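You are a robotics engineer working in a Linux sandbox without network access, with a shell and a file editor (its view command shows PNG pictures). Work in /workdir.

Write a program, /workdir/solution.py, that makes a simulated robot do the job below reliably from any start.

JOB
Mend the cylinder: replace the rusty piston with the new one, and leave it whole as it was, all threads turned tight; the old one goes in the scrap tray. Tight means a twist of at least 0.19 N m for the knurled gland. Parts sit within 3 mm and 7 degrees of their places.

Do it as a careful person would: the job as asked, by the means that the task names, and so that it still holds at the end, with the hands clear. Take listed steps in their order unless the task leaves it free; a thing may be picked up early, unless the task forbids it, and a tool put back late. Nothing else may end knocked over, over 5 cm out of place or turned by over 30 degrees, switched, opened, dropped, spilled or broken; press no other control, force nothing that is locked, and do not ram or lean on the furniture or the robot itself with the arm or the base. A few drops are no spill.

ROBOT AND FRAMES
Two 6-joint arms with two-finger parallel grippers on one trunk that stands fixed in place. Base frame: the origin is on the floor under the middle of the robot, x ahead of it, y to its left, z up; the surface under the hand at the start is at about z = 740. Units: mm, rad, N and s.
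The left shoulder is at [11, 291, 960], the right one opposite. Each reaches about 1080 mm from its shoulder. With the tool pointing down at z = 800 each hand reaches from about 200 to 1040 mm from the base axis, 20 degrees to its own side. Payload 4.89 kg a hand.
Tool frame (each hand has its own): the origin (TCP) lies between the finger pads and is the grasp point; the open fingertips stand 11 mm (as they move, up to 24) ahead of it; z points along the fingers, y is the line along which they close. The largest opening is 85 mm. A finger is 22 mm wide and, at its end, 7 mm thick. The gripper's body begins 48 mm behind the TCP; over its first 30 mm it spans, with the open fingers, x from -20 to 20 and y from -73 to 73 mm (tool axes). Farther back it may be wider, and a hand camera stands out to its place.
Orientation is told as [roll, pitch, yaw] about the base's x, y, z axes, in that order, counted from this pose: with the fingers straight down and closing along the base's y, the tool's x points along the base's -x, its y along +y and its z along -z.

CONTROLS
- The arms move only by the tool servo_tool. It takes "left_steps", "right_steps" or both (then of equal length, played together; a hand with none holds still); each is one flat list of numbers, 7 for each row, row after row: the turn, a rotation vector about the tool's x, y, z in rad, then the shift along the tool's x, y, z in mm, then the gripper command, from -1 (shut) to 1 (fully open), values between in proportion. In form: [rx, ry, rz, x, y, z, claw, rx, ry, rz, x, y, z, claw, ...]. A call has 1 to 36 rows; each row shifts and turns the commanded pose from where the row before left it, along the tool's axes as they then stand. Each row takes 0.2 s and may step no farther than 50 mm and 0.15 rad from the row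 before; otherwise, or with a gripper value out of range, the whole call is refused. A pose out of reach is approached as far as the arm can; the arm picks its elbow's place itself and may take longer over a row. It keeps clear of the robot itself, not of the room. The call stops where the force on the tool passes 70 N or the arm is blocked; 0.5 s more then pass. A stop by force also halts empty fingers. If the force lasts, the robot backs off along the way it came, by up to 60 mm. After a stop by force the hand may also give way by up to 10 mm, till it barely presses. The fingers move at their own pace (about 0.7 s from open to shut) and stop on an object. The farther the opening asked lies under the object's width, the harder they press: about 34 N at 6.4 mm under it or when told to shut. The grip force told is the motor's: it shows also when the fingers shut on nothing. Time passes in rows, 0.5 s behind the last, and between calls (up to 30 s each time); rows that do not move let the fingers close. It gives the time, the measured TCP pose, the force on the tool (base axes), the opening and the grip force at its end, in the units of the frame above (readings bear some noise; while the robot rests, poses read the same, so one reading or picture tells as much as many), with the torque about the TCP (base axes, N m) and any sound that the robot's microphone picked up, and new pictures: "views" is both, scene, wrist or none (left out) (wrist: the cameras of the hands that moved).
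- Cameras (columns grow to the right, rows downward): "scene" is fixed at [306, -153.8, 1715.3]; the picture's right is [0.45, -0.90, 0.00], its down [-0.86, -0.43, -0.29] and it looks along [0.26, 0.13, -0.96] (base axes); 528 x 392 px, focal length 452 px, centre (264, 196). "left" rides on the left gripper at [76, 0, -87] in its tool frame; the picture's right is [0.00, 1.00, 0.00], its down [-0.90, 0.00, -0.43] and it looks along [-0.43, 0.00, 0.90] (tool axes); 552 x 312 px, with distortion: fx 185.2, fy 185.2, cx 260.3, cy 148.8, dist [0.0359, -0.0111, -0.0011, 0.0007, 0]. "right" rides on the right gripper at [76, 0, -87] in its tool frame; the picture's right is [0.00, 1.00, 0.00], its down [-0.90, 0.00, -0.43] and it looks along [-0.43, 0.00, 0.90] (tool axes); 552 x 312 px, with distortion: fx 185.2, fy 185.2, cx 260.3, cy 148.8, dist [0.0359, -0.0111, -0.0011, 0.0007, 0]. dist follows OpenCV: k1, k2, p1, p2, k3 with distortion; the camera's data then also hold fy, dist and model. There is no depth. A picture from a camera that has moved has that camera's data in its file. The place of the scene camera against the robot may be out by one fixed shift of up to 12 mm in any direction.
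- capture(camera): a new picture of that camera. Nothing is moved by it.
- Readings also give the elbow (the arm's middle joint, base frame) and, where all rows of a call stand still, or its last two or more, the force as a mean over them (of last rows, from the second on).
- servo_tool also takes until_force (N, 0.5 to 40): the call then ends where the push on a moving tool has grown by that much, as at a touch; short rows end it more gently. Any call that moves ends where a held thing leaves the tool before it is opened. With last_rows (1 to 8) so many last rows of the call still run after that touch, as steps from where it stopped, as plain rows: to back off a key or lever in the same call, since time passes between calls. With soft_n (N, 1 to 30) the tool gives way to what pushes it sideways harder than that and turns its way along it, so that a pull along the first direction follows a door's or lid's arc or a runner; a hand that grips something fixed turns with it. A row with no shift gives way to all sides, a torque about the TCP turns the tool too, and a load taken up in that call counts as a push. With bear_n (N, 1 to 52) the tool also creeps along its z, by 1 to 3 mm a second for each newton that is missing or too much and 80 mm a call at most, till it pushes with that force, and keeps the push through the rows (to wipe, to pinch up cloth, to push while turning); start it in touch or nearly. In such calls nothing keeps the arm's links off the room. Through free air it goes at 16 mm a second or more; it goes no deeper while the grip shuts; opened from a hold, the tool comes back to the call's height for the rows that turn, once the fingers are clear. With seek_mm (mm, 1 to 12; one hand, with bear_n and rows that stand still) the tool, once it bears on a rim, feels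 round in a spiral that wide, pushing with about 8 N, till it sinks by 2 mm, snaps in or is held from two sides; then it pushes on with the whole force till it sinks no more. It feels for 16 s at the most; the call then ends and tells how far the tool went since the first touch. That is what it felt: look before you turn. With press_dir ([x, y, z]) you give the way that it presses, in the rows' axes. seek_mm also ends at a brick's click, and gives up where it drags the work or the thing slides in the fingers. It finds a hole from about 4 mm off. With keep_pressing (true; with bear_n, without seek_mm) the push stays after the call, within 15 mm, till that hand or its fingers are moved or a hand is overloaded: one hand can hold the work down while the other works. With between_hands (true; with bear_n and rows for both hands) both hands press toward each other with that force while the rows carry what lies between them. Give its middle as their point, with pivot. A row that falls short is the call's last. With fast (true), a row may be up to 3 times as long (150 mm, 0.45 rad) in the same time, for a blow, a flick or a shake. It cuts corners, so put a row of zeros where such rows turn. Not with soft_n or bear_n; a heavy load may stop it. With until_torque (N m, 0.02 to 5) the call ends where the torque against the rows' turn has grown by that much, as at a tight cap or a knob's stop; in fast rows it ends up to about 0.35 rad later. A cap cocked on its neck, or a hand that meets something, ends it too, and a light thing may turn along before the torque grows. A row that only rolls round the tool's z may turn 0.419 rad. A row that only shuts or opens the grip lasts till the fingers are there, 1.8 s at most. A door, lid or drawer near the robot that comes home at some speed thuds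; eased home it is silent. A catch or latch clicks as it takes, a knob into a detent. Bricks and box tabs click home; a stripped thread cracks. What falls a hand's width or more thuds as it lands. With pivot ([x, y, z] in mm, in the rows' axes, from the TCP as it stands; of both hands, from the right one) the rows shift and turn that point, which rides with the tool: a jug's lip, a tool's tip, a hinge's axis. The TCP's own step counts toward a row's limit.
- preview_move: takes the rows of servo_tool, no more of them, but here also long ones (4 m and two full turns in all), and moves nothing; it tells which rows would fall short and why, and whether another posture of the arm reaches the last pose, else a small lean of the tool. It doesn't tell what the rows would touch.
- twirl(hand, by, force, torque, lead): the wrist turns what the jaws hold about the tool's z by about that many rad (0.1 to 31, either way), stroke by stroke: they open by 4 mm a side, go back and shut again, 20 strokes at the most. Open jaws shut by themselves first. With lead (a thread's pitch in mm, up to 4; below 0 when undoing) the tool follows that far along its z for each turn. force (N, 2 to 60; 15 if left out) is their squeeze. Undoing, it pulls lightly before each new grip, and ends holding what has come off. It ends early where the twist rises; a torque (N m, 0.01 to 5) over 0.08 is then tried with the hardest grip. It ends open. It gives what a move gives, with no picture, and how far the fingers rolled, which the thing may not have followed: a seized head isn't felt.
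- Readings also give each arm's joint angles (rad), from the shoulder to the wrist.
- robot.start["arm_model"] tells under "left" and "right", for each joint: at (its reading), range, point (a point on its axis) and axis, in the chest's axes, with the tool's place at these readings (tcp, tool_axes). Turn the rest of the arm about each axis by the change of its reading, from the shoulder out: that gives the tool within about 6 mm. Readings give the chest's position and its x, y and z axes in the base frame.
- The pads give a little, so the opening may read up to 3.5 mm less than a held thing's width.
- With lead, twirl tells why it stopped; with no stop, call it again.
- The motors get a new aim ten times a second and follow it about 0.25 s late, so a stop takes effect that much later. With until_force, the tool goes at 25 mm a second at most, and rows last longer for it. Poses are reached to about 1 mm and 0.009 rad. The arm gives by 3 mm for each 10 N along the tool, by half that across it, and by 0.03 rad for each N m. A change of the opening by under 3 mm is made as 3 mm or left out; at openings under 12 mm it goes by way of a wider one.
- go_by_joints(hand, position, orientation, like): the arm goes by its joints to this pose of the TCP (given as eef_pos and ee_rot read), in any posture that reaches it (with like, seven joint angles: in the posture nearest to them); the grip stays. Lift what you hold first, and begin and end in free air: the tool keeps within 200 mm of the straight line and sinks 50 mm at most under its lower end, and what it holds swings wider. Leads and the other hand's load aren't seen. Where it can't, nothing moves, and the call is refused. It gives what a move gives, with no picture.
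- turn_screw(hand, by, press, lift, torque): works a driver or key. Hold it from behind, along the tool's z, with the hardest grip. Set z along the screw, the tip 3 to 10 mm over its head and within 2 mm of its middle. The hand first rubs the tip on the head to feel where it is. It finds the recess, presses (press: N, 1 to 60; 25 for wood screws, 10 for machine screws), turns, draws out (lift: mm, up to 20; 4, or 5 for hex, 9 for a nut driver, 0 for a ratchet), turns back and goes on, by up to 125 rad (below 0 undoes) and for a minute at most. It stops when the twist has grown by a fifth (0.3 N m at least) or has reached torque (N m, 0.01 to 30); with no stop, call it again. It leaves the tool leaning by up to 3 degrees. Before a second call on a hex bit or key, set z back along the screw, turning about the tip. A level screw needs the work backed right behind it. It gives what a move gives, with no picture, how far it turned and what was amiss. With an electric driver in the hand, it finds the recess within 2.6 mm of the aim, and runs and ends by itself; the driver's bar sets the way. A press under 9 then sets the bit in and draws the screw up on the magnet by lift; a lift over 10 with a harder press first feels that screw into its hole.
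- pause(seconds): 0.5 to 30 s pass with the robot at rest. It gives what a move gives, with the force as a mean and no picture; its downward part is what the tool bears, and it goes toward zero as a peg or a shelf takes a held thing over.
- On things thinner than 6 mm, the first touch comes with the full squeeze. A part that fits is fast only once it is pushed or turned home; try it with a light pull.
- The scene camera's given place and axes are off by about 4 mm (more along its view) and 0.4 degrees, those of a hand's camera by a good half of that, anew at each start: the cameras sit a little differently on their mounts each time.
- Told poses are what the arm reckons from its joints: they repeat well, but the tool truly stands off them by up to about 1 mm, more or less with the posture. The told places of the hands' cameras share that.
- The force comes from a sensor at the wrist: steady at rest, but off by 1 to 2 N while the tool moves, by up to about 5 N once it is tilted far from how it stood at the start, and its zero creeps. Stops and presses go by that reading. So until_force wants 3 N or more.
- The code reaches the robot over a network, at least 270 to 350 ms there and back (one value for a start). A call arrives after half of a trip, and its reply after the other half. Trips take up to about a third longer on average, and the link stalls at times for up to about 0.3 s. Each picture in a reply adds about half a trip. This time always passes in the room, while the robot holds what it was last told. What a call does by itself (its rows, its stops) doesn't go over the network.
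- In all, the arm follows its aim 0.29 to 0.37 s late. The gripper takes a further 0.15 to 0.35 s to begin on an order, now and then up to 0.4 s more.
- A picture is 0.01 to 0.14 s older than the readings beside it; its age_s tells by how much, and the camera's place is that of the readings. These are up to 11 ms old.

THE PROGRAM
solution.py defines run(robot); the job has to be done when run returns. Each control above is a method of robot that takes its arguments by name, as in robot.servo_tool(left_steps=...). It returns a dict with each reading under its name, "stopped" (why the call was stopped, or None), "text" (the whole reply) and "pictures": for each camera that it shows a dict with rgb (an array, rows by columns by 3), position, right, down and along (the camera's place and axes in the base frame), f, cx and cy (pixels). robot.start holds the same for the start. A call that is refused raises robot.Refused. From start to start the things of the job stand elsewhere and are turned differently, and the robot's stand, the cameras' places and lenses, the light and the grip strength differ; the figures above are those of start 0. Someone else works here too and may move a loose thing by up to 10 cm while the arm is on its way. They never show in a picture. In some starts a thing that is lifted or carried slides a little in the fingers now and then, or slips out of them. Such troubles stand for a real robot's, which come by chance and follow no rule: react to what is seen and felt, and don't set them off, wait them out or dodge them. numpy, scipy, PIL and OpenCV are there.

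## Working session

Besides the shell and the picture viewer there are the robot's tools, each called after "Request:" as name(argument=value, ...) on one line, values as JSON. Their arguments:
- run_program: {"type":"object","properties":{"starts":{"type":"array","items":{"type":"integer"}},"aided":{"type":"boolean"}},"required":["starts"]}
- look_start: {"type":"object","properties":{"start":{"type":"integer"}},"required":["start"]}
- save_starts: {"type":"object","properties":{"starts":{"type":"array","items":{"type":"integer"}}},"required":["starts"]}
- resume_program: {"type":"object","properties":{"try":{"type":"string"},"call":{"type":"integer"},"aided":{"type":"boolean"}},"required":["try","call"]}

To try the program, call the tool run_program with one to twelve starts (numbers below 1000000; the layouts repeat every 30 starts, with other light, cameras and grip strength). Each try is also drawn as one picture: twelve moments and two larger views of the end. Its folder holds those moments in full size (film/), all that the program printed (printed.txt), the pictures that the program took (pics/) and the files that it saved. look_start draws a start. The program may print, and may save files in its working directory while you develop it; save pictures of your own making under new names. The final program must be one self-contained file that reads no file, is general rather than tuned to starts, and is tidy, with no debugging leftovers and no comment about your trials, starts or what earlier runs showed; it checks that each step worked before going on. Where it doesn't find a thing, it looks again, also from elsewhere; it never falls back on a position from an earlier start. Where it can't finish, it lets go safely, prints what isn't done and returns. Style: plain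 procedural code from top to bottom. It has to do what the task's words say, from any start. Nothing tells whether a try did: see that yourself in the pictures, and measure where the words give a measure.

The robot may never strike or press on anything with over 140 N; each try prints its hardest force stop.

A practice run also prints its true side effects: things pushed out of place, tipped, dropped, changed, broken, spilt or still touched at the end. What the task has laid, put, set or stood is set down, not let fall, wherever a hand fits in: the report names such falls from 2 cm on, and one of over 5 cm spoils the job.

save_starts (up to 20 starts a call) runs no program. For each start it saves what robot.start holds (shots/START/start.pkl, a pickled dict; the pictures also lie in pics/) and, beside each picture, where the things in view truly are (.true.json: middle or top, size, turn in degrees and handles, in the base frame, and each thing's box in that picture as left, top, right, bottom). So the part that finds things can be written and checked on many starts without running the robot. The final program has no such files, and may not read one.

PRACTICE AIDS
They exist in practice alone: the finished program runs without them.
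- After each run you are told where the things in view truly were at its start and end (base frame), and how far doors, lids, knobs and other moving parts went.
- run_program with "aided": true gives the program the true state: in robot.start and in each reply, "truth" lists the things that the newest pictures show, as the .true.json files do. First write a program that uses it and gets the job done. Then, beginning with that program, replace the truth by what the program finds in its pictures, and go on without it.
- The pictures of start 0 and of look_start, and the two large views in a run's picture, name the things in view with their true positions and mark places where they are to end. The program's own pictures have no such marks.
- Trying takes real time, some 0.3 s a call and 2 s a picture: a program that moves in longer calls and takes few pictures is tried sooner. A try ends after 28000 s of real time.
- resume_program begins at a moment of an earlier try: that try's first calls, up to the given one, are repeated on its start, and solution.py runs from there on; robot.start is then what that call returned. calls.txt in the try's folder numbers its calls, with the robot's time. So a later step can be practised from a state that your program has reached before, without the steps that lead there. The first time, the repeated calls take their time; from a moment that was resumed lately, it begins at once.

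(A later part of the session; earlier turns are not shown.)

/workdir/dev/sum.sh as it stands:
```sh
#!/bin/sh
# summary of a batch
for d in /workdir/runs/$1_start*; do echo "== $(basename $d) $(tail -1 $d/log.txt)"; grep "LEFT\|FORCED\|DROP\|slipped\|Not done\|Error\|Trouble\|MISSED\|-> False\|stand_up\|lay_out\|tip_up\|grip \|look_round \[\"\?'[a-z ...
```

Request:
run_program(starts=[100,101,102,103,104,105], aided=false)

```text
start 100: the program ran to its end; ended at 782 s after 307 calls; force stops 0; side effects: none; picture: runs/027_start100/film.png
truly, at the start (base frame, mm): cylinder barrel middle [596.0, -78.0, 784.0], turned -118.0 degrees; new piston middle [603.0, -188.0, 803.0], turned 148.0 degrees; thread guard middle [596.0, -78.0, 881.0], turned -118.0 degrees; knurled gland middle [596.0, -78.0, 832.0], turned -118.0 degrees; rusty piston middle [596.0, -78.0, 825.0], turned -118.0 degrees; scrap tray top [545.0, 79.0, 744.0], turned 105.0 degrees; leaflet middle [853.0, -157.0, 873.0], turned -82.0 degrees; scrap tray middle [545.0, 79.0, 755.0], turned -75.0 degrees; thick lobed hub middle [531.0, -545.0, 756.0], turned -90.0 degrees; thin lobed hub middle [661.0, -544.0, 756.0], turned -55.0 degrees
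truly, at the end (base frame, mm): cylinder barrel middle [596.0, -79.0, 784.0], turned -120.0 degrees; new piston middle [596.0, -79.0, 825.0], turned 146.0 degrees; thread guard middle [596.0, -78.0, 881.0], turned -118.0 degrees; knurled gland middle [596.0, -79.0, 832.0], turned 8.0 degrees; rusty piston middle [547.0, 80.0, 807.0], turned -79.0 degrees; scrap tray top [545.0, 79.0, 744.0], turned 105.0 degrees; brown box inner wall middle [375.0, 548.0, 741.0], turned to 0.0 degrees (shut 90.0, open 0.0); brown box right front ear middle [480.0, 601.0, 741.0], turned to -0.0 degrees (shut 90.0, open 0.0); brown box wall top middle [375.0, 575.0, 741.0], turned to -0.0 degrees (shut 90.0, open 0.0); brown box front wall middle [375.0, 603.0, 741.0], turned to -0.0 degrees (shut 90.0, open 0.0); collar middle [564.0, 615.0, 748.0], turned -90.0 degrees; scrap tray middle [545.0, 79.0, 755.0], turned -75.0 degrees; brown box right side middle [480.0, 713.0, 741.0], turned to 0.0 degrees (shut 90.0, open 0.0); coupling spider middle [564.0, 695.0, 748.0], turned -90.0 degrees; brown box left front ear middle [269.0, 601.0, 741.0], turned to -0.0 degrees (shut 90.0, open 0.0); brown box middle [375.0, 713.0, 741.0], turned 0.0 degrees
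truly, parts that move: brown box inner wall turns from 90 (shut) to 0 (open) degrees: 0 at the start, 0 to 0 on the way, 0 at the end; brown box right front ear turns from 90 (shut) to 0 (open) degrees: -0 at the start, -0 to -0 on the way, -0 at the end; brown box wall top turns from 90 (shut) to 0 (open) degrees: -0 at the start, -0 to -0 on the way, -0 at the end; brown box front wall turns from 90 (shut) to 0 (open) degrees: -0 at the start, -0 to -0 on the way, -0 at the end; brown box right side turns from 90 (shut) to 0 (open) degrees: 0 at the start, 0 to 0 on the way, 0 at the end; brown box left front ear turns from 90 (shut) to 0 (open) degrees: -0 at the start, -0 to -0 on the way, -0 at the end

start 101: the program ran to its end; ended at 686 s after 279 calls; force stops 0; side effects: none; picture: runs/027_start101/film.png
truly, at the start (base frame, mm): cylinder barrel middle [463.0, -80.0, 784.0], turned -58.0 degrees; new piston middle [558.0, 28.0, 803.0], turned -104.0 degrees; thread guard middle [463.0, -80.0, 881.0], turned -58.0 degrees; knurled gland middle [463.0, -80.0, 832.0], turned -58.0 degrees; rusty piston middle [463.0, -80.0, 825.0], turned -58.0 degrees; scrap tray top [562.0, 238.0, 744.0], turned 89.0 degrees; thick lobed hub middle [531.0, -395.0, 756.0], turned -90.0 degrees; thin lobed hub middle [660.0, -395.0, 756.0], turned -55.0 degrees; scrap tray middle [562.0, 238.0, 755.0], turned -91.0 degrees; flex disc middle [695.0, -525.0, 746.0], turned -90.0 degrees; leaflet middle [824.0, 26.0, 873.0], turned -98.0 degrees
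truly, at the end (base frame, mm): cylinder barrel middle [463.0, -81.0, 784.0], turned -61.0 degrees; new piston middle [463.0, -81.0, 825.0], turned -107.0 degrees; thread guard middle [463.0, -81.0, 881.0], turned -57.0 degrees; knurled gland middle [463.0, -81.0, 832.0], turned 96.0 degrees; rusty piston middle [562.0, 239.0, 807.0], turned 46.0 degrees; scrap tray top [562.0, 238.0, 744.0], turned 89.0 degrees; brown box inner wall middle [375.0, 698.0, 741.0], turned to 0.0 degrees (shut 90.0, open 0.0); brown box wall top middle [375.0, 725.0, 741.0], turned to -0.0 degrees (shut 90.0, open 0.0); brown box right front ear middle [481.0, 751.0, 741.0], turned to -0.0 degrees (shut 90.0, open 0.0)
truly, parts that move: brown box inner wall turns from 90 (shut) to 0 (open) degrees: 0 at the start, 0 to 0 on the way, 0 at the end; brown box wall top turns from 90 (shut) to 0 (open) degrees: -0 at the start, -0 to -0 on the way, -0 at the end; brown box right front ear turns from 90 (shut) to 0 (open) degrees: -0 at the start, -0 to -0 on the way, -0 at the end

start 102: the program ran to its end; ended at 669 s after 264 calls; force stops 0; side effects: none; picture: runs/027_start102/film.png
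truly, at the start (base frame, mm): cylinder barrel middle [630.0, -9.0, 784.0], turned -123.0 degrees; new piston middle [485.0, -163.0, 803.0], turned -156.0 degrees; thread guard middle [630.0, -9.0, 881.0], turned -123.0 degrees; knurled gland middle [630.0, -9.0, 832.0], turned -123.0 degrees; rusty piston middle [630.0, -9.0, 825.0], turned -123.0 degrees; scrap tray top [539.0, 143.0, 744.0], turned 96.0 degrees; scrap tray middle [539.0, 143.0, 755.0], turned -84.0 degrees; thin lobed hub middle [660.0, -445.0, 756.0], turned -55.0 degrees; thick lobed hub middle [531.0, -445.0, 756.0], turned -90.0 degrees; leaflet middle [844.0, 62.0, 873.0], turned -91.0 degrees
truly, at the end (base frame, mm): cylinder barrel middle [629.0, -10.0, 784.0], turned -123.0 degrees; new piston middle [629.0, -10.0, 825.0], turned -156.0 degrees; thread guard middle [629.0, -11.0, 881.0], turned -108.0 degrees; knurled gland middle [629.0, -10.0, 832.0], turned 4.0 degrees; rusty piston middle [540.0, 142.0, 807.0], turned -71.0 degrees; scrap tray top [539.0, 143.0, 744.0], turned 96.0 degrees; brown box inner wall middle [375.0, 648.0, 741.0], turned to 0.0 degrees (shut 90.0, open 0.0); brown box wall top middle [375.0, 675.0, 741.0], turned to -0.0 degrees (shut 90.0, open 0.0); brown box right front ear middle [481.0, 701.0, 741.0], turned to -0.0 degrees (shut 90.0, open 0.0); brown box front wall middle [375.0, 703.0, 741.0], turned to -0.0 degrees (shut 90.0, open 0.0); scrap tray middle [539.0, 143.0, 755.0], turned -84.0 degrees; collar middle [564.0, 715.0, 748.0], turned -90.0 degrees
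truly, parts that move: brown box inner wall turns from 90 (shut) to 0 (open) degrees: 0 at the start, 0 to 0 on the way, 0 at the end; brown box wall top turns from 90 (shut) to 0 (open) degrees: -0 at the start, -0 to -0 on the way, -0 at the end; brown box right front ear turns from 90 (shut) to 0 (open) degrees: -0 at the start, -0 to -0 on the way, -0 at the end; brown box front wall turns from 90 (shut) to 0 (open) degrees: -0 at the start, -0 to -0 on the way, -0 at the end

start 103: the program ran to its end; ended at 738 s after 295 calls; force stops 0; side effects: none; picture: runs/027_start103/film.png
truly, at the start (base frame, mm): cylinder barrel middle [553.0, 57.0, 784.0], turned -120.0 degrees; new piston middle [636.0, -166.0, 803.0], turned -62.0 degrees; thread guard middle [553.0, 57.0, 881.0], turned -120.0 degrees; knurled gland middle [553.0, 57.0, 832.0], turned -120.0 degrees; rusty piston middle [553.0, 57.0, 825.0], turned -120.0 degrees; scrap tray top [701.0, 143.0, 744.0], turned 175.0 degrees; scrap tray middle [701.0, 143.0, 755.0], turned -5.0 degrees
truly, at the end (base frame, mm): cylinder barrel middle [553.0, 57.0, 784.0], turned -118.0 degrees; new piston middle [553.0, 57.0, 825.0], turned -62.0 degrees; thread guard middle [553.0, 57.0, 881.0], turned -118.0 degrees; knurled gland middle [553.0, 57.0, 832.0], turned 35.0 degrees; rusty piston middle [702.0, 141.0, 807.0], turned -76.0 degrees; scrap tray top [701.0, 143.0, 744.0], turned 175.0 degrees; brown box inner wall middle [475.0, 698.0, 741.0], turned to 0.0 degrees (shut 90.0, open 0.0); brown box wall top middle [475.0, 725.0, 741.0], turned to -0.0 degrees (shut 90.0, open 0.0); brown box front wall middle [475.0, 753.0, 741.0], turned to -0.0 degrees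 (shut 90.0, open 0.0)
truly, parts that move: brown box inner wall turns from 90 (shut) to 0 (open) degrees: 0 at the start, 0 to 0 on the way, 0 at the end; brown box wall top turns from 90 (shut) to 0 (open) degrees: -0 at the start, -0 to -0 on the way, -0 at the end; brown box front wall turns from 90 (shut) to 0 (open) degrees: -0 at the start, -0 to -0 on the way, -0 at the end

start 104: the program ran to its end; ended at 680 s after 265 calls; force stops 0; side effects: none; picture: runs/027_start104/film.png
truly, at the start (base frame, mm): cylinder barrel middle [695.0, -225.0, 784.0], turned -112.0 degrees; new piston middle [540.0, -213.0, 803.0], turned 2.0 degrees; thread guard middle [695.0, -225.0, 881.0], turned -112.0 degrees; knurled gland middle [695.0, -225.0, 832.0], turned -112.0 degrees; rusty piston middle [695.0, -225.0, 825.0], turned -112.0 degrees; scrap tray top [595.0, -58.0, 744.0], turned 84.0 degrees; thick lobed hub middle [631.0, -545.0, 756.0], turned -90.0 degrees; scrap tray middle [595.0, -58.0, 755.0], turned -96.0 degrees; thin lobed hub middle [761.0, -544.0, 756.0], turned -55.0 degrees; flex disc middle [795.0, -675.0, 746.0], turned -90.0 degrees
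truly, at the end (base frame, mm): cylinder barrel middle [694.0, -227.0, 784.0], turned -111.0 degrees; new piston middle [694.0, -227.0, 825.0], turned 1.0 degrees; thread guard middle [695.0, -227.0, 881.0], turned -69.0 degrees; knurled gland middle [694.0, -227.0, 832.0], turned 42.0 degrees; rusty piston middle [595.0, -59.0, 807.0], turned -43.0 degrees; scrap tray top [595.0, -58.0, 744.0], turned 84.0 degrees; brown box inner wall middle [475.0, 548.0, 741.0], turned to 0.0 degrees (shut 90.0, open 0.0); brown box wall top middle [475.0, 575.0, 741.0], turned to -0.0 degrees (shut 90.0, open 0.0); brown box front wall middle [475.0, 603.0, 741.0], turned to -0.0 degrees (shut 90.0, open 0.0); brown box left front ear middle [369.0, 601.0, 741.0], turned to -0.0 degrees (shut 90.0, open 0.0); scrap tray middle [595.0, -58.0, 755.0], turned -96.0 degrees; brown box right front ear middle [580.0, 601.0, 741.0], turned to -0.0 degrees (shut 90.0, open 0.0); brown box middle [475.0, 713.0, 741.0], turned 0.0 degrees; collar middle [664.0, 615.0, 748.0], turned -90.0 degrees; brown box right side middle [580.0, 714.0, 741.0], turned to 0.0 degrees (shut 90.0, open 0.0)
truly, parts that move: brown box inner wall turns from 90 (shut) to 0 (open) degrees: 0 at the start, 0 to 0 on the way, 0 at the end; brown box wall top turns from 90 (shut) to 0 (open) degrees: -0 at the start, -0 to -0 on the way, -0 at the end; brown box front wall turns from 90 (shut) to 0 (open) degrees: -0 at the start, -0 to -0 on the way, -0 at the end; brown box right front ear turns from 90 (shut) to 0 (open) degrees: -0 at the start, -0 to -0 on the way, -0 at the end; brown box right side turns from 90 (shut) to 0 (open) degrees: 0 at the start, 0 to 0 on the way, 0 at the end; brown box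 left front ear turns from 90 (shut) to 0 (open) degrees: -0 at the start, -0 to -0 on the way, -0 at the end

start 105: the program ran to its end; ended at 681 s after 264 calls; force stops 0; side effects: none; picture: runs/027_start105/film.png
truly, at the start (base frame, mm): cylinder barrel middle [658.0, -19.0, 784.0], turned -71.0 degrees; new piston middle [672.0, 90.0, 803.0], turned -154.0 degrees; thread guard middle [658.0, -19.0, 881.0], turned -71.0 degrees; knurled gland middle [658.0, -19.0, 832.0], turned -71.0 degrees; rusty piston middle [658.0, -19.0, 825.0], turned -71.0 degrees; scrap tray top [658.0, 235.0, 744.0], turned 117.0 degrees; scrap tray middle [658.0, 235.0, 755.0], turned -63.0 degrees
truly, at the end (base frame, mm): cylinder barrel middle [656.0, -21.0, 784.0], turned -70.0 degrees; new piston middle [656.0, -22.0, 825.0], turned -154.0 degrees; thread guard middle [655.0, -22.0, 881.0], turned -71.0 degrees; knurled gland middle [656.0, -21.0, 832.0], turned 122.0 degrees; rusty piston middle [659.0, 235.0, 807.0], turned 18.0 degrees; scrap tray top [658.0, 235.0, 744.0], turned 117.0 degrees; brown box inner wall middle [425.0, 698.0, 741.0], turned to 0.0 degrees (shut 90.0, open 0.0); brown box wall top middle [425.0, 725.0, 741.0], turned to -0.0 degrees (shut 90.0, open 0.0); brown box front wall middle [425.0, 753.0, 741.0], turned to -0.0 degrees (shut 90.0, open 0.0)
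truly, parts that move: brown box inner wall turns from 90 (shut) to 0 (open) degrees: 0 at the start, 0 to 0 on the way, 0 at the end; brown box wall top turns from 90 (shut) to 0 (open) degrees: -0 at the start, -0 to -0 on the way, -0 at the end; brown box front wall turns from 90 (shut) to 0 (open) degrees: -0 at the start, -0 to -0 on the way, -0 at the end
```

```bash
cd /workdir; dev/sum.sh 027 | cut -c1-170; for d in runs/027_start*; do grep "SIGN sleeve" $d/log.txt | awk '{printf "%s ",$3}'; tail -2 $d/log.txt | head -1; done; grep -h "HEARD" runs/027_start*/log.txt | sort | uniq -c
```

```text
== 027_start100 END 781.7
 LEFT op 0.0
 DROP at [594.7 -78.4 118.6] op 0.0 barrel [594.8 -77.9]
The rusty piston slipped.
 LEFT op 27.2
 DROP at [ 500.4 -170.1 111.8] op 0.0 barrel [595.1 -78.3]
The gland slipped.
 . {'bear_n': 13} p [596. -77.7 846.7] foot 106.7 yaw 1.85 push 12.7 twist 0.43 op 55.6
== 027_start101 END 685.3
 MISSED [459.0, 50.15, 767.0] 0.00 0.00 19
 . {'bear_n': 13} p [463.5 -80.7 841.2] foot 101.2 yaw 1.86 push 12.8 twist 0.34 op 54.7
== 027_start102 END 667.8
 . {'bear_n': 13} p [628.6 -10.2 845.8] foot 105.8 yaw 2.00 push 15.0 twist 0.30 op 55.9
== 027_start103 END 736.9
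 LEFT op 43.2
 DROP at [650. -19.1 70.9] op 0.0 barrel [553.2 56.3]
The gland slipped.
 MISSED [450.11, 110.21, 767.0] 0.00 0.00 19
 . {'bear_n': 13} p [553.1 56.7 846.9] foot 106.9 yaw 2.14 push 12.3 twist 0.37 op 56.0
== 027_start104 END 679.4
 . {'bear_n': 13} p [ 694.2 -226.9 843.5] foot 103.5 yaw 1.65 push 13.0 twist 0.35 op 55.8
== 027_start105 END 680.1
 . {'bear_n': 13} p [655.8 -21. 846.4] foot 106.4 yaw 1.90 push 11.6 twist 0.35 op 54.8
1.33 1.18 1.11 0.62 The cylinder is mended and the rusty piston is in the scrap tray.
1.32 1.05 1.24 0.58 The cylinder is mended and the rusty piston is in the scrap tray.
1.38 1.01 1.07 0.65 The cylinder is mended and the rusty piston is in the scrap tray.
1.45 0.97 1.16 0.55 The cylinder is mended and the rusty piston is in the scrap tray.
1.29 1.12 1.05 0.48 The cylinder is mended and the rusty piston is in the scrap tray.
1.42 1.11 1.11 0.49 The cylinder is mended and the rusty piston is in the scrap tray.
```

View /workdir/runs/027_start100/film.png

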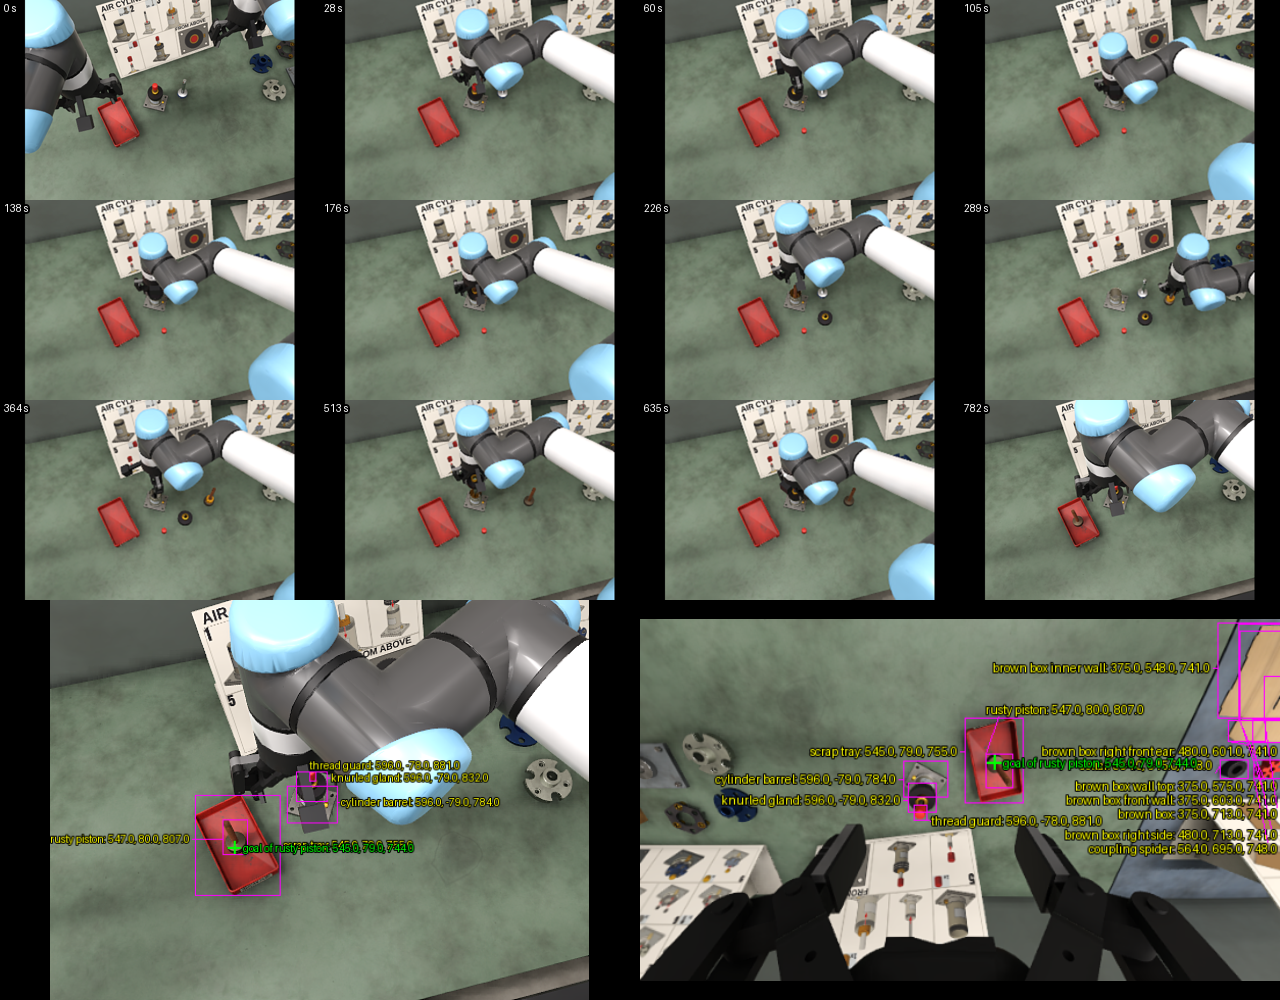

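```bash
cd /workdir && for d in runs/027_start*; do echo $d; grep "bear_n': 13" $d/log.txt | sed 's/.*foot//' | awk '{printf "(%s y%s p%s t%s) ",$1,$3,$5,$7}'; echo; done; grep -n "MISSED" -B8 -A12 runs/027_start101/log.txt | cut -c1-150; grep -n "MISSED" -B5 -A8 runs/027_start103/log.txt | cut -c1-150
```

```text
runs/027_start100
(107.2 y2.62 p15.6 t0.06) (107.2 y2.48 p13.1 t0.03) (107.1 y2.34 p13.4 t0.08) (107.1 y2.20 p13.2 t0.16) (107.1 y2.13 p13.0 t0.24) (107.1 y2.06 p13.2 t0.29) (107.0 y1.99 p10.9 t0.32) (107.0 y1.92 p12.9 t0.32) (106.7 y1.85 p12.7 t0.43) 
runs/027_start101
(105.1 y2.70 p12.9 t0.04) (104.9 y2.56 p14.2 t0.00) (104.2 y2.42 p11.7 t-0.03) (102.7 y2.28 p11.8 t0.04) (102.3 y2.14 p11.3 t0.21) (102.0 y2.07 p11.3 t0.25) (101.8 y2.00 p11.5 t0.29) (101.6 y1.93 p11.9 t0.30) (101.2 y1.86 p12.8 t0.34) 
runs/027_start102
(106.0 y2.69 p15.2 t-0.01) (106.0 y2.55 p12.6 t0.03) (106.0 y2.41 p12.8 t0.05) (105.9 y2.27 p11.3 t0.15) (105.9 y2.20 p13.1 t0.19) (105.9 y2.13 p12.8 t0.25) (105.9 y2.07 p12.5 t0.29) (105.8 y2.00 p15.0 t0.30) 
runs/027_start103
(107.1 y2.83 p12.0 t0.05) (107.1 y2.69 p12.6 t0.04) (107.0 y2.55 p12.7 t0.09) (107.0 y2.41 p12.0 t0.19) (107.0 y2.34 p12.7 t0.24) (106.9 y2.28 p13.1 t0.30) (106.9 y2.21 p13.3 t0.34) (106.9 y2.14 p12.3 t0.37) 
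runs/027_start104
(104.0 y2.35 p12.6 t0.05) (103.9 y2.21 p12.6 t0.05) (103.9 y2.07 p13.2 t0.07) (103.8 y1.93 p13.4 t0.15) (103.8 y1.86 p13.3 t0.20) (103.8 y1.79 p12.8 t0.27) (103.6 y1.72 p13.1 t0.31) (103.5 y1.65 p13.0 t0.35) 
runs/027_start105
(106.5 y2.66 p14.7 t0.05) (106.5 y2.52 p14.9 t0.05) (106.5 y2.38 p12.2 t0.05) (106.4 y2.24 p11.8 t0.13) (106.4 y2.17 p13.3 t0.17) (106.4 y2.10 p12.1 t0.23) (106.4 y2.03 p12.9 t0.28) (106.4 y1.97 p14.1 t0.34) (106.4 y1.90 p11.6 t0.35) 
115-                .  {'bear_n': 13} p [462.8 -81.  841.6] foot 101.6 yaw 1.93 push 11.9 twist 0.30 op 54.7
116-                .  {'bear_n': 13} p [463.5 -80.7 841.2] foot 101.2 yaw 1.86 push 12.8 twist 0.34 op 54.7
117- 523.3 #213 install guard
118- 523.3 #213   locate barrel
119-              -> pic 36 [463.4 -81.6] yaw 118 tilt 0 | 0.46 0.38
120- 533.2 #217   take guard 0.00
121- 533.2 #217     locate guard
122-                -> pic 38 [459.   50.1] yaw 0 tilt 0 | 0.81 0.72 0.56 0.46 0.53 0.43
123:           MISSED [459.0, 50.15, 767.0] 0.00 0.00 19
124- 562.2 #226     locate guard
125- 569.4 #230       look_round   1
126-                  -> ['[382.9  85. ] yaw 0 tilt 0', '0.00 0.00 0.00 0.99 0.92 0.69']
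127-                -> pic 43 [376.   86.4] yaw 0 tilt 0 | 0.82 0.73 0.57 0.47 0.53 0.46
128-              -> hold [-0.1 -0.  27.3] yaw 0.00 op 18.7
129- 595.5 #239   insert 0.00
130- 601.3 #241     is_below barrel
131-                -> True 0.46
132-                . stopped in row {'until_force': 5.0} p [463.3 -81.3 897.2] foot 129.9 yaw 0.00 push 0.7 twist 0.03 op 18.7
133-              -> True
134- 613.4 #248   locate barrel
135-              -> pic 46 [463.8 -82.3] yaw 118 tilt 0 | 0.46 0.40
131- 571.7 #229   locate barrel
132-              -> pic 41 [553.7  56.9] yaw 63 tilt 0 | 0.47 0.43
133- 582.2 #233   take guard 0.00
134- 582.2 #233     locate guard
135-                -> pic 43 [450.1 110.2] yaw 0 tilt 0 | 0.78 0.69 0.54 0.45 0.52 0.45
136:           MISSED [450.11, 110.21, 767.0] 0.00 0.00 19
137- 612.0 #242     locate guard
138- 619.3 #246       look_round   1
139-                  -> ['[478.2  53.8] yaw 0 tilt 0', '0.00 0.00 0.00 0.87 0.81 0.63']
140-                -> pic 48 [476.1  55.2] yaw 0 tilt 0 | 0.79 0.71 0.57 0.46 0.54 0.47
141-              -> hold [ 0.3  0.  26.7] yaw -0.00 op 18.8
142- 645.7 #255   insert 0.00
143- 650.6 #257     is_below barrel
144-                -> True 0.52
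```

```bash
cd /workdir && grep -v "bear_n\|SIGN\|locate \|-> pic\|free_spot" runs/025_start35/log.txt | cut -c1-165 | sed 's/  */ /g' | sed -n 14,120p
```

```text
 170.6 #60 take gland
 -> hold [-0.3 0. 29.1] yaw 0.00 op 55.6
 190.1 #67 set_down [480.0, -280.0]
 . stopped in row {'until_force': 5.0} p [ 479.7 -280.2 768.8] foot -0.3 yaw 0.00 push -1.7 twist 0.01 op 55.6
 210.2 #73 set_aside rusty piston
 -> [ 675. -135.]
 213.6 #75 take rusty piston
 -> hold [ 0. 0. 95.4] yaw 0.00 op 11.5
 232.2 #82 set_down [675.0, -135.0]
 . stopped in row {'until_force': 5.0} p [ 674.4 -134. 835.4] foot 0.0 yaw 0.00 push 0.3 twist -0.01 op 11.5
 250.6 #88 install new piston
 258.1 #92 take new piston 0.00
 -> hold [-0.5 0. 95.8] yaw 0.00 op 12.0
 280.3 #99 insert 0.00
 285.4 #101 is_below barrel
 -> True 0.53
 FORCED
 DROPSTATE [([550.0, -175.0, 825.0], 0)]
 DROP at [ 553.4 -175.1 149.6] op 25.9 barrel [ 552.8 -174.4]
The new piston slipped out of the fingers.
 293.0 #108 straighten
 319.2 #120 install new piston
 328.2 #125 take new piston 0.00
 -> hold [-0. 0. 95.5] yaw 0.00 op 12.0
 348.8 #132 insert 0.00
 353.0 #134 is_below barrel
 -> True 0.23
 FORCED
 DROPSTATE [([551.0, -176.0, 825.0], 0)]
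 DROP at [ 550.6 -173.9 149.4] op 25.9 barrel [ 551. -174.]
The new piston slipped out of the fingers.
 360.3 #141 straighten
 386.6 #153 install new piston
 395.4 #158 take new piston 0.00
 -> hold [-0.2 0. 95.7] yaw 0.00 op 12.0
 416.2 #165 insert 0.00
 420.3 #167 is_below barrel
 -> True 0.52
 FORCED
 DROPSTATE [([551.0, -176.0, 825.0], 0)]
 DROP at [ 551. -174.4 149.4] op 25.9 barrel [ 551. -174.1]
The new piston slipped out of the fingers.
 427.7 #174 straighten
 453.9 #186 install new piston
 462.9 #191 take new piston 0.00
 -> hold [-0.1 0. 95.5] yaw 0.00 op 12.0
 483.9 #198 insert 0.00
 488.0 #200 is_below barrel
 -> True 0.53
 . stopped in row {'until_force': 5.0} p [ 551.1 -174.3 857.2] foot 21.7 yaw 0.00 push 1.2 twist 0.02 op 12.0
 -> True
 513.2 #212 install sleeve 0.52
 523.8 #216 take sleeve 0.52
 -> hold [10.8 -0. 29. ] yaw -0.50 op 27.6
 549.2 #223 insert 0.52
 554.5 #225 is_below barrel
 -> True 0.39
 FORCED
 DROPSTATE [([551.0, -176.0, 792.0], 0)]
 DROP at [ 551.1 -173.6 171.2] op 41.5 barrel [ 551.6 -174.4]
The sleeve slipped out of the fingers.
 562.3 #232 straighten
 588.5 #244 install sleeve 0.52
 598.0 #249 refit_gland
 598.0 #249 install gland
 608.6 #253 take gland 0.00
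 -> hold [-0.3 -0. 28.7] yaw 0.00 op 55.6
 633.9 #260 insert 0.00
 FORCED
 DROPSTATE [([564.0, -268.0, 757.0], 168)]
 DROP at [ 550.6 -173.5 178. ] op 70.3 barrel [ 551.5 -174.3]
The gland slipped out of the fingers.
 645.3 #266 straighten
 669.6 #278 refit_gland
 669.6 #278 install gland
 678.5 #283 take gland 0.00
 689.0 #287 look_round ['gland'] 0
 -> ['[ 560.7 -265.7] yaw 0 tilt 180 err [0.7 3.3] true -5.0/180', '0.40 0.43 0.49']
 704.6 #293 stand_up gland
 704.6 #293 free_stretch gland
 -> (array([410., -25.]), np.float64(1.2123942156038081))
 709.1 #295 lay_out gland [410.0, -25.0] 1.21 0
 grip [560.81, -267.37, 764.66] 1.00 0 56
 724.3 #298 set_down [410.0, -25.0] 1.00 0
 . stopped in row {'until_force': 5.0} p [412. -24.9 767.6] foot 2.8 yaw 1.00 push -2.2 twist 0.02 op 55.6
 755.4 #308 tip_up gland 1.21
 . stopped in row {'until_force': 4} p [407.5 -36.4 780.2] foot 29.2 yaw 1.21 push -4.2 twist -0.02 op 55.2
 794.5 #321 tip_up gland 1.22
 . stopped in row {'until_force': 4} p [411.4 -36.7 762.6] foot 11.6 yaw 1.22 push -4.1 twist -0.05 op 55.2
 -> hold [-0.2 0. 29.2] yaw 0.00 op 55.9
 860.0 #341 insert 0.00
 LEFT op 0.8
 DROP at [416.4 -23.8 74.5] op 0.8 barrel [ 551.3 -173.9]
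The gland slipped out of the fingers.
 866.6 #344 refit_gland
 866.6 #344 install gland
 874.2 #348 take gland 0.00
 874.2 #348 look_round ['gland'] 0
 -> ['[413. -11.] yaw 0 tilt 180 err [-1. -0.] true -28.0/0', '0.47 0.42 0.53']
 -> hold [-0.4 -0. 28.5] yaw 0.00 op 55.9
 904.3 #357 insert 0.00
 LEFT op 20.4
 HEARD ['heard: thud']
 DROP at [415. -9. 178.] op 0.0 barrel [ 551.3 -174. ]
The gland slipped out of the fingers.
 912.5 #361 refit_gland
 912.5 #361 install gland
```

```bash
cd /workdir && for s in 33 44; do echo == $s; grep "FORCED\|DROP\|LEFT\|HEARD\| install \|until_force\|hold \[" runs/025_start$s/log.txt | cut -c1-165 | sed 's/  */ /g' | sed -n 8,60p; done
```

```text
== 33
 247.9 #89 install new piston
 -> hold [ 0.1 0. 95.4] yaw 0.00 op 12.0
 FORCED
 DROPSTATE [([711.0, -16.0, 754.0], 97)]
 DROP at [622.2 -80.1 148.9] op 26.4 barrel [622.4 -79.8]
 313.9 #118 install new piston
 . stopped in row {'until_force': 5.0} p [427.3 -97.4 772. ] foot 0.3 yaw 1.73 push 0.8 twist 0.02 op 11.7
 . stopped in row {'until_force': 4} p [ 431.3 -161.4 764.7] foot 12.0 yaw 1.70 push 1.2 twist -0.12 op 38.7
 -> hold [ 0.2 0. 95. ] yaw -0.00 op 12.0
 FORCED
 DROPSTATE [([623.0, -79.0, 825.0], 0)]
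 DROP at [622.8 -80.8 148.7] op 26.4 barrel [622.5 -80.1]
 626.8 #209 install new piston
 -> hold [-0.1 -0. 95.3] yaw 0.00 op 12.0
 FORCED
 DROPSTATE [([624.0, -78.0, 825.0], 0)]
 DROP at [622.4 -80.2 148.7] op 26.4 barrel [622.4 -79.5]
 694.0 #242 install new piston
 -> hold [ 0.2 0. 95.1] yaw 0.00 op 12.0
 . stopped in row {'until_force': 5.0} p [623. -77.5 856.8] foot 21.7 yaw 0.00 push 0.1 twist 0.00 op 12.0
 753.4 #268 install sleeve 0.52
 -> hold [10.6 -0. 29.2] yaw 0.00 op 27.9
 HEARD ['heard: thud']
 FORCED
 DROPSTATE [([639.0, -161.0, 750.0], 180)]
 DROP at [622.4 -77.5 171.5] op 42.0 barrel [622.6 -77.7]
 825.4 #297 install sleeve 0.52
 -> hold [10.6 0. 28.2] yaw 2.00 op 27.3
 944.9 #345 install gland
 -> hold [ 0.4 -0. 27.8] yaw 0.00 op 54.9
 FORCED
 DROPSTATE [([623.0, -78.0, 836.0], 0)]
 DROP at [623.1 -78. 178.7] op 70.8 barrel [622.8 -77.7]
1017.2 #377 install gland
 -> hold [ 0.5 -0. 28.5] yaw 0.00 op 55.2
 . stopped in row {'until_force': 5.0} p [622.8 -78.2 850.8] foot 82.3 yaw 0.00 push -1.9 twist -0.01 op 54.9
1195.5 #453 install guard
 -> hold [-0.5 -0. 26.6] yaw 1.25 op 18.9
 FORCED
 DROPSTATE [([623.0, -80.0, 881.0], 0)]
 DROP at [621.7 -80.2 173.4] op 32.7 barrel [621.4 -80.2]
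1269.0 #485 install guard
 -> hold [-0.1 -0. 27. ] yaw 0.00 op 18.3
 . stopped in row {'until_force': 5.0} p [621.8 -79.7 897. ] foot 130.0 yaw 0.00 push 1.9 twist -0.02 op 18.3
 -> hold [42.3 -0. 85.6] yaw 0.00 op 12.0
 . stopped in row {'until_force': 5.0} p [584.2 111.2 839.2] foot 4.0 yaw 0.79 push 1.4 twist 0.02 op 12.0
== 44
 262.7 #92 install new piston
 -> hold [ 0.3 0. 95.5] yaw 0.00 op 12.0
 FORCED
 DROPSTATE [([692.0, -225.0, 825.0], 0)]
 DROP at [ 692.4 -223.6 150.4] op 26.0 barrel [ 692.8 -224.2]
 327.4 #124 install new piston
 -> hold [ 0.7 -0. 95.2] yaw 0.00 op 12.0
 FORCED
 DROPSTATE [([692.0, -225.0, 825.0], 0)]
 DROP at [ 692.8 -224.6 149. ] op 26.0 barrel [ 692.3 -224.8]
 392.1 #157 install new piston
 -> hold [ 1.3 -0. 94.7] yaw -0.00 op 12.0
 FORCED
 DROPSTATE [([692.0, -226.0, 825.0], 0)]
 DROP at [ 692.4 -224.7 149.3] op 26.0 barrel [ 692.1 -224.8]
 457.0 #190 install new piston
 -> hold [ 0.7 -0. 95.3] yaw 0.00 op 12.0
 . stopped in row {'until_force': 5.0} p [ 693.2 -225.3 856.8] foot 21.5 yaw 0.00 push -0.4 twist 0.01 op 12.0
 514.8 #216 install sleeve 0.52
 -> hold [11. -0. 28.7] yaw 0.00 op 27.6
 FORCED
 DROPSTATE [([692.0, -225.0, 792.0], 0)]
 DROP at [ 691.9 -225.1 171.6] op 42.3 barrel [ 692. -225.4]
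 583.8 #245 install sleeve 0.52
 593.0 #250 install gland
 -> hold [ 0.9 -0. 28.8] yaw -0.00 op 55.9
 FORCED
 DROPSTATE [([692.0, -226.0, 836.0], 0)]
 DROP at [ 692.3 -224.6 178.5] op 70.4 barrel [ 692. -225.2]
 661.5 #282 install gland
 -> hold [ 0.5 -0. 29. ] yaw 0.00 op 55.7
 . stopped in row {'until_force': 5.0} p [ 692.2 -225.2 849.5] foot 80.5 yaw 0.00 push -4.4 twist 0.02 op 55.7
 824.8 #354 install guard
 -> hold [-1.3 0. 26.7] yaw -1.00 op 18.9
 FORCED
 DROPSTATE [([693.0, -225.0, 881.0], 0)]
 DROP at [ 693.1 -223.8 173.6] op 32.9 barrel [ 692.5 -223.8]
 898.1 #386 install guard
 -> hold [ 0.3 -0. 26.8] yaw 0.00 op 18.9
 . stopped in row {'until_force': 5.0} p [ 693.6 -223.9 896.8] foot 130.0 yaw 0.00 push -0.5 twist 0.01 op 18.9
 -> hold [42.6 0. 85.7] yaw 0.00 op 12.0
 . stopped in row {'until_force': 5.0} p [590.1 -60.4 839.4] foot 3.8 yaw 0.60 push 2.4 twist -0.01 op 12.0
```

```bash
cd /workdir && awk 'NR>=1' runs/025_start35/log.txt | grep -n "912.5 #361 refit" ; sed -n '/912.5 #361 refit/,$p' runs/025_start35/log.txt | grep -v "SIGN\|free_spot" | cut -c1-165 | sed 's/  */ /g' | grep -v "bear_n" | head -90; ls runs/025_start35
```

```text
203: 912.5 #361 refit_gland
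 912.5 #361 refit_gland
 912.5 #361 install gland
 912.5 #361 locate barrel
 -> pic 66 [ 551.5 -174.2] yaw 54 tilt 0 err [0.5 0.8] true -127.0/0 | 0.47 0.48
 920.0 #365 take gland 0.00
 920.0 #365 locate gland
 920.0 #365 look_round ['gland'] 0
 -> ['[386.6 187.4] yaw 0 tilt 180 err [-2.4 -3.6] true -22.0/0', '0.43 0.44 0.59']
 -> pic 69 [388.8 192.2] yaw 0 tilt 0 err [-0.2 1.2] true -22.0/0 | 0.65 0.47 0.28 0.25 0.30 0.48
 -> hold [-0.6 -0. 28.1] yaw 0.00 op 55.9
 950.6 #374 insert 0.00
 959.2 #377 is_below barrel
 -> True 0.51
 . stopped in row {'until_force': 5.0} p [ 551.3 -174. 848.9] foot 80.8 yaw 0.00 push -1.8 twist 0.02 op 55.9
 -> True
 976.5 #385 locate barrel
 -> pic 72 [ 551.8 -172.9] yaw 54 tilt 0 err [0.8 1.1] true -127.0/0 | 0.47 0.44
 984.0 #389 screw_tight
 984.0 #389 locate barrel
 -> pic 74 [ 551.7 -173.2] yaw 54 tilt 0 err [0.7 0.8] true -127.0/0 | 0.45 0.44
1092.7 #434 install guard
1092.7 #434 locate barrel
 -> pic 76 [ 552.1 -172.5] yaw 54 tilt 0 err [0.1 1.5] true -127.0/0 | 0.44 0.44
1103.1 #438 take guard 0.00
1103.1 #438 locate guard
 -> pic 78 [ 450.6 -113.6] yaw 0 tilt 0 err [0.6 1.4] true -127.0/0 | 0.75 0.58 0.53 0.39 0.56 0.41
 -> hold [ 0.2 -0. 26.2] yaw 0.00 op 18.8
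1128.4 #445 insert 0.00
1133.6 #447 is_below barrel
 -> True 0.47
 FORCED
 DROPSTATE [([552.0, -173.0, 881.0], 0)]
 DROP at [ 552.5 -172.8 172.7] op 32.9 barrel [ 552.1 -172.5]
The guard slipped out of the fingers.
1140.8 #454 straighten
1167.2 #466 install guard
1167.2 #466 locate barrel
 -> pic 81 [ 552.2 -172.4] yaw 54 tilt 0 err [0.2 1.6] true -127.0/0 | 0.46 0.44
1176.3 #471 take guard 0.00
1176.3 #471 locate barrel
 -> pic 83 [ 552.1 -172.5] yaw 54 tilt 0 err [0.1 1.5] true -127.0/0 | 0.46 0.44
 -> hold [ 0.2 -0. 26.6] yaw 0.00 op 18.4
1196.2 #478 insert 0.00
1199.2 #480 is_below barrel
 -> True 0.48
 . stopped in row {'until_force': 5.0} p [ 552.4 -172.5 896.2] foot 129.6 yaw 0.00 push 0.5 twist 0.02 op 18.4
 -> True
1212.0 #487 locate barrel
 -> pic 86 [ 552. -172.3] yaw 54 tilt 0 err [0. 1.7] true -127.0/0 | 0.45 0.44
1219.5 #491 scrap rusty piston
1219.5 #491 locate tray
 -> pic 88 [644.3 82. ] yaw 101 tilt 0 err [0.3 1. ] true -80.0/0 | 0.73 0.71
1231.5 #496 take rusty piston 0.52
1231.5 #496 locate rusty piston
 -> pic 90 [ 675.3 -133.4] yaw 0 tilt 0 err [0.3 1.6] true -126.0/0 | 0.58 0.54 0.31 0.31
 -> hold [43.8 0. 84.8] yaw -0.50 op 12.0
1260.5 #505 is_below tray
 -> True 0.41
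1260.5 #506 set_down [644.28, 81.98] 0.71 0.52
 . stopped in row {'until_force': 5.0} p [641.8 79. 839.3] foot 4.0 yaw 0.71 push -2.2 twist 0.06 op 12.0
1273.5 #511 locate rusty piston
 -> pic 93 [644.7 81.9] yaw 0 tilt 0 err [-0.3 0.9] true -57.0/0 | 0.56 0.32 0.28 0.22
The cylinder is mended and the rusty piston is in the scrap tray.
END 1287.7
calls.txt
film
film.png
log.pkl
log.txt
pics
printed.txt
solution.py
```

```bash
cd /workdir && cp solution.py dev/sol_027.py && printf 'def run(robot):\n    robot.pause(seconds=1)\n' > solution.py && awk '{t=$2+0; for(i=1;i<=n;i++);} (($2>=505&&$2<=514)||($2>=975&&$2<=985)||($2>=1088&&$2<=1094)||($2>=1210&&$2<=1220))' runs/025_start35/calls.txt
```

```text
207 505.7 s servo_tool
208 509.4 s servo_tool
209 509.8 s capture
210 513.2 s servo_tool
211 513.5 s capture
383 976.5 s servo_tool
384 980.1 s servo_tool
385 980.6 s capture
386 984.0 s servo_tool
387 984.4 s capture
430 1088.9 s servo_tool
431 1090.5 s servo_tool
432 1092.7 s servo_tool
483 1210.3 s servo_tool
484 1212.0 s servo_tool
485 1215.7 s servo_tool
486 1216.1 s capture
487 1219.5 s servo_tool
488 1219.9 s capture
```

Request:
resume_program(try="025_start35", call=211)

```text
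start 35: the program ran to its end; ended at 516 s after 1 calls; force stops 0; side effects: none; picture: runs/028_start35/film.png
truly, at the start (base frame, mm): cylinder barrel middle [553.0, -176.0, 784.0], turned -126.0 degrees; new piston middle [572.0, -30.0, 803.0], turned 130.0 degrees; thread guard middle [553.0, -176.0, 881.0], turned -126.0 degrees; knurled gland middle [553.0, -176.0, 832.0], turned -126.0 degrees; rusty piston middle [553.0, -176.0, 825.0], turned -126.0 degrees; scrap tray top [644.0, 81.0, 744.0], turned 100.0 degrees; scrap tray middle [644.0, 81.0, 755.0], turned -80.0 degrees; thick lobed hub middle [581.0, -445.0, 756.0], turned -90.0 degrees; thin lobed hub middle [710.0, -445.0, 756.0], turned -55.0 degrees
truly, at the end (base frame, mm): cylinder barrel middle [551.0, -176.0, 784.0], turned -126.0 degrees; new piston middle [551.0, -175.0, 825.0], turned 128.0 degrees; stop sleeve middle [675.0, -135.0, 770.0], turned -125.0 degrees; thread guard middle [450.0, -115.0, 751.0], turned -127.0 degrees; knurled gland middle [479.0, -281.0, 755.0], turned 7.0 degrees; rusty piston middle [674.0, -135.0, 803.0], turned -126.0 degrees; scrap tray top [644.0, 81.0, 744.0], turned 100.0 degrees; thick lobed hub middle [581.0, -445.0, 756.0], turned -90.0 degrees; scrap tray middle [644.0, 81.0, 755.0], turned -80.0 degrees; leaflet middle [898.0, -109.0, 873.0], turned -83.0 degrees; thin lobed hub middle [710.0, -445.0, 756.0], turned -55.0 degrees; brown box inner wall middle [425.0, 648.0, 741.0], turned to 0.0 degrees (shut 90.0, open 0.0); brown box wall top middle [425.0, 675.0, 741.0], turned to -0.0 degrees (shut 90.0, open 0.0); brown box front wall middle [425.0, 703.0, 741.0], turned to -0.0 degrees (shut 90.0, open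 0.0); brown box right front ear middle [531.0, 701.0, 741.0], turned to -0.0 degrees (shut 90.0, open 0.0)
truly, parts that move: brown box inner wall turns from 90 (shut) to 0 (open) degrees: 0 at the start, 0 to 0 on the way, 0 at the end; brown box wall top turns from 90 (shut) to 0 (open) degrees: -0 at the start, -0 to -0 on the way, -0 at the end; brown box front wall turns from 90 (shut) to 0 (open) degrees: -0 at the start, -0 to -0 on the way, -0 at the end; brown box right front ear turns from 90 (shut) to 0 (open) degrees: -0 at the start, -0 to -0 on the way, -0 at the end
```

Request:
resume_program(try="025_start35", call=387)

```text
start 35: the program ran to its end; ended at 975 s after 1 calls; force stops 1, the hardest at 70 N; side effects: none; picture: runs/029_start35/film.png
truly, at the start (base frame, mm): cylinder barrel middle [553.0, -176.0, 784.0], turned -126.0 degrees; new piston middle [572.0, -30.0, 803.0], turned 130.0 degrees; thread guard middle [553.0, -176.0, 881.0], turned -126.0 degrees; knurled gland middle [553.0, -176.0, 832.0], turned -126.0 degrees; rusty piston middle [553.0, -176.0, 825.0], turned -126.0 degrees; scrap tray top [644.0, 81.0, 744.0], turned 100.0 degrees; scrap tray middle [644.0, 81.0, 755.0], turned -80.0 degrees; thick lobed hub middle [581.0, -445.0, 756.0], turned -90.0 degrees; thin lobed hub middle [710.0, -445.0, 756.0], turned -55.0 degrees
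truly, at the end (base frame, mm): cylinder barrel middle [564.0, -145.0, 784.0], turned -128.0 degrees; new piston middle [564.0, -145.0, 825.0], turned 123.0 degrees; stop sleeve middle [565.0, -144.0, 792.0], turned -109.0 degrees; thread guard middle [436.0, -104.0, 751.0], turned -94.0 degrees; knurled gland middle [452.0, -213.0, 755.0], turned 26.0 degrees; rusty piston middle [675.0, -135.0, 803.0], turned -126.0 degrees; scrap tray top [644.0, 81.0, 744.0], turned 100.0 degrees; scrap tray middle [644.0, 81.0, 755.0], turned -80.0 degrees; brown box inner wall middle [425.0, 648.0, 741.0], turned to 0.0 degrees (shut 90.0, open 0.0); leaflet middle [898.0, -109.0, 873.0], turned -83.0 degrees; brown box wall top middle [425.0, 675.0, 741.0], turned to -0.0 degrees (shut 90.0, open 0.0); brown box front wall middle [425.0, 703.0, 741.0], turned to -0.0 degrees (shut 90.0, open 0.0); thin lobed hub middle [710.0, -445.0, 756.0], turned -55.0 degrees; brown box right front ear middle [531.0, 701.0, 741.0], turned to -0.0 degrees (shut 90.0, open 0.0); brown box left front ear middle [319.0, 701.0, 741.0], turned to -0.0 degrees (shut 90.0, open 0.0)
truly, parts that move: brown box inner wall turns from 90 (shut) to 0 (open) degrees: 0 at the start, 0 to 0 on the way, 0 at the end; brown box wall top turns from 90 (shut) to 0 (open) degrees: -0 at the start, -0 to -0 on the way, -0 at the end; brown box front wall turns from 90 (shut) to 0 (open) degrees: -0 at the start, -0 to -0 on the way, -0 at the end; brown box right front ear turns from 90 (shut) to 0 (open) degrees: -0 at the start, -0 to -0 on the way, -0 at the end; brown box left front ear turns from 90 (shut) to 0 (open) degrees: -0 at the start, -0 to -0 on the way, -0 at the end
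```

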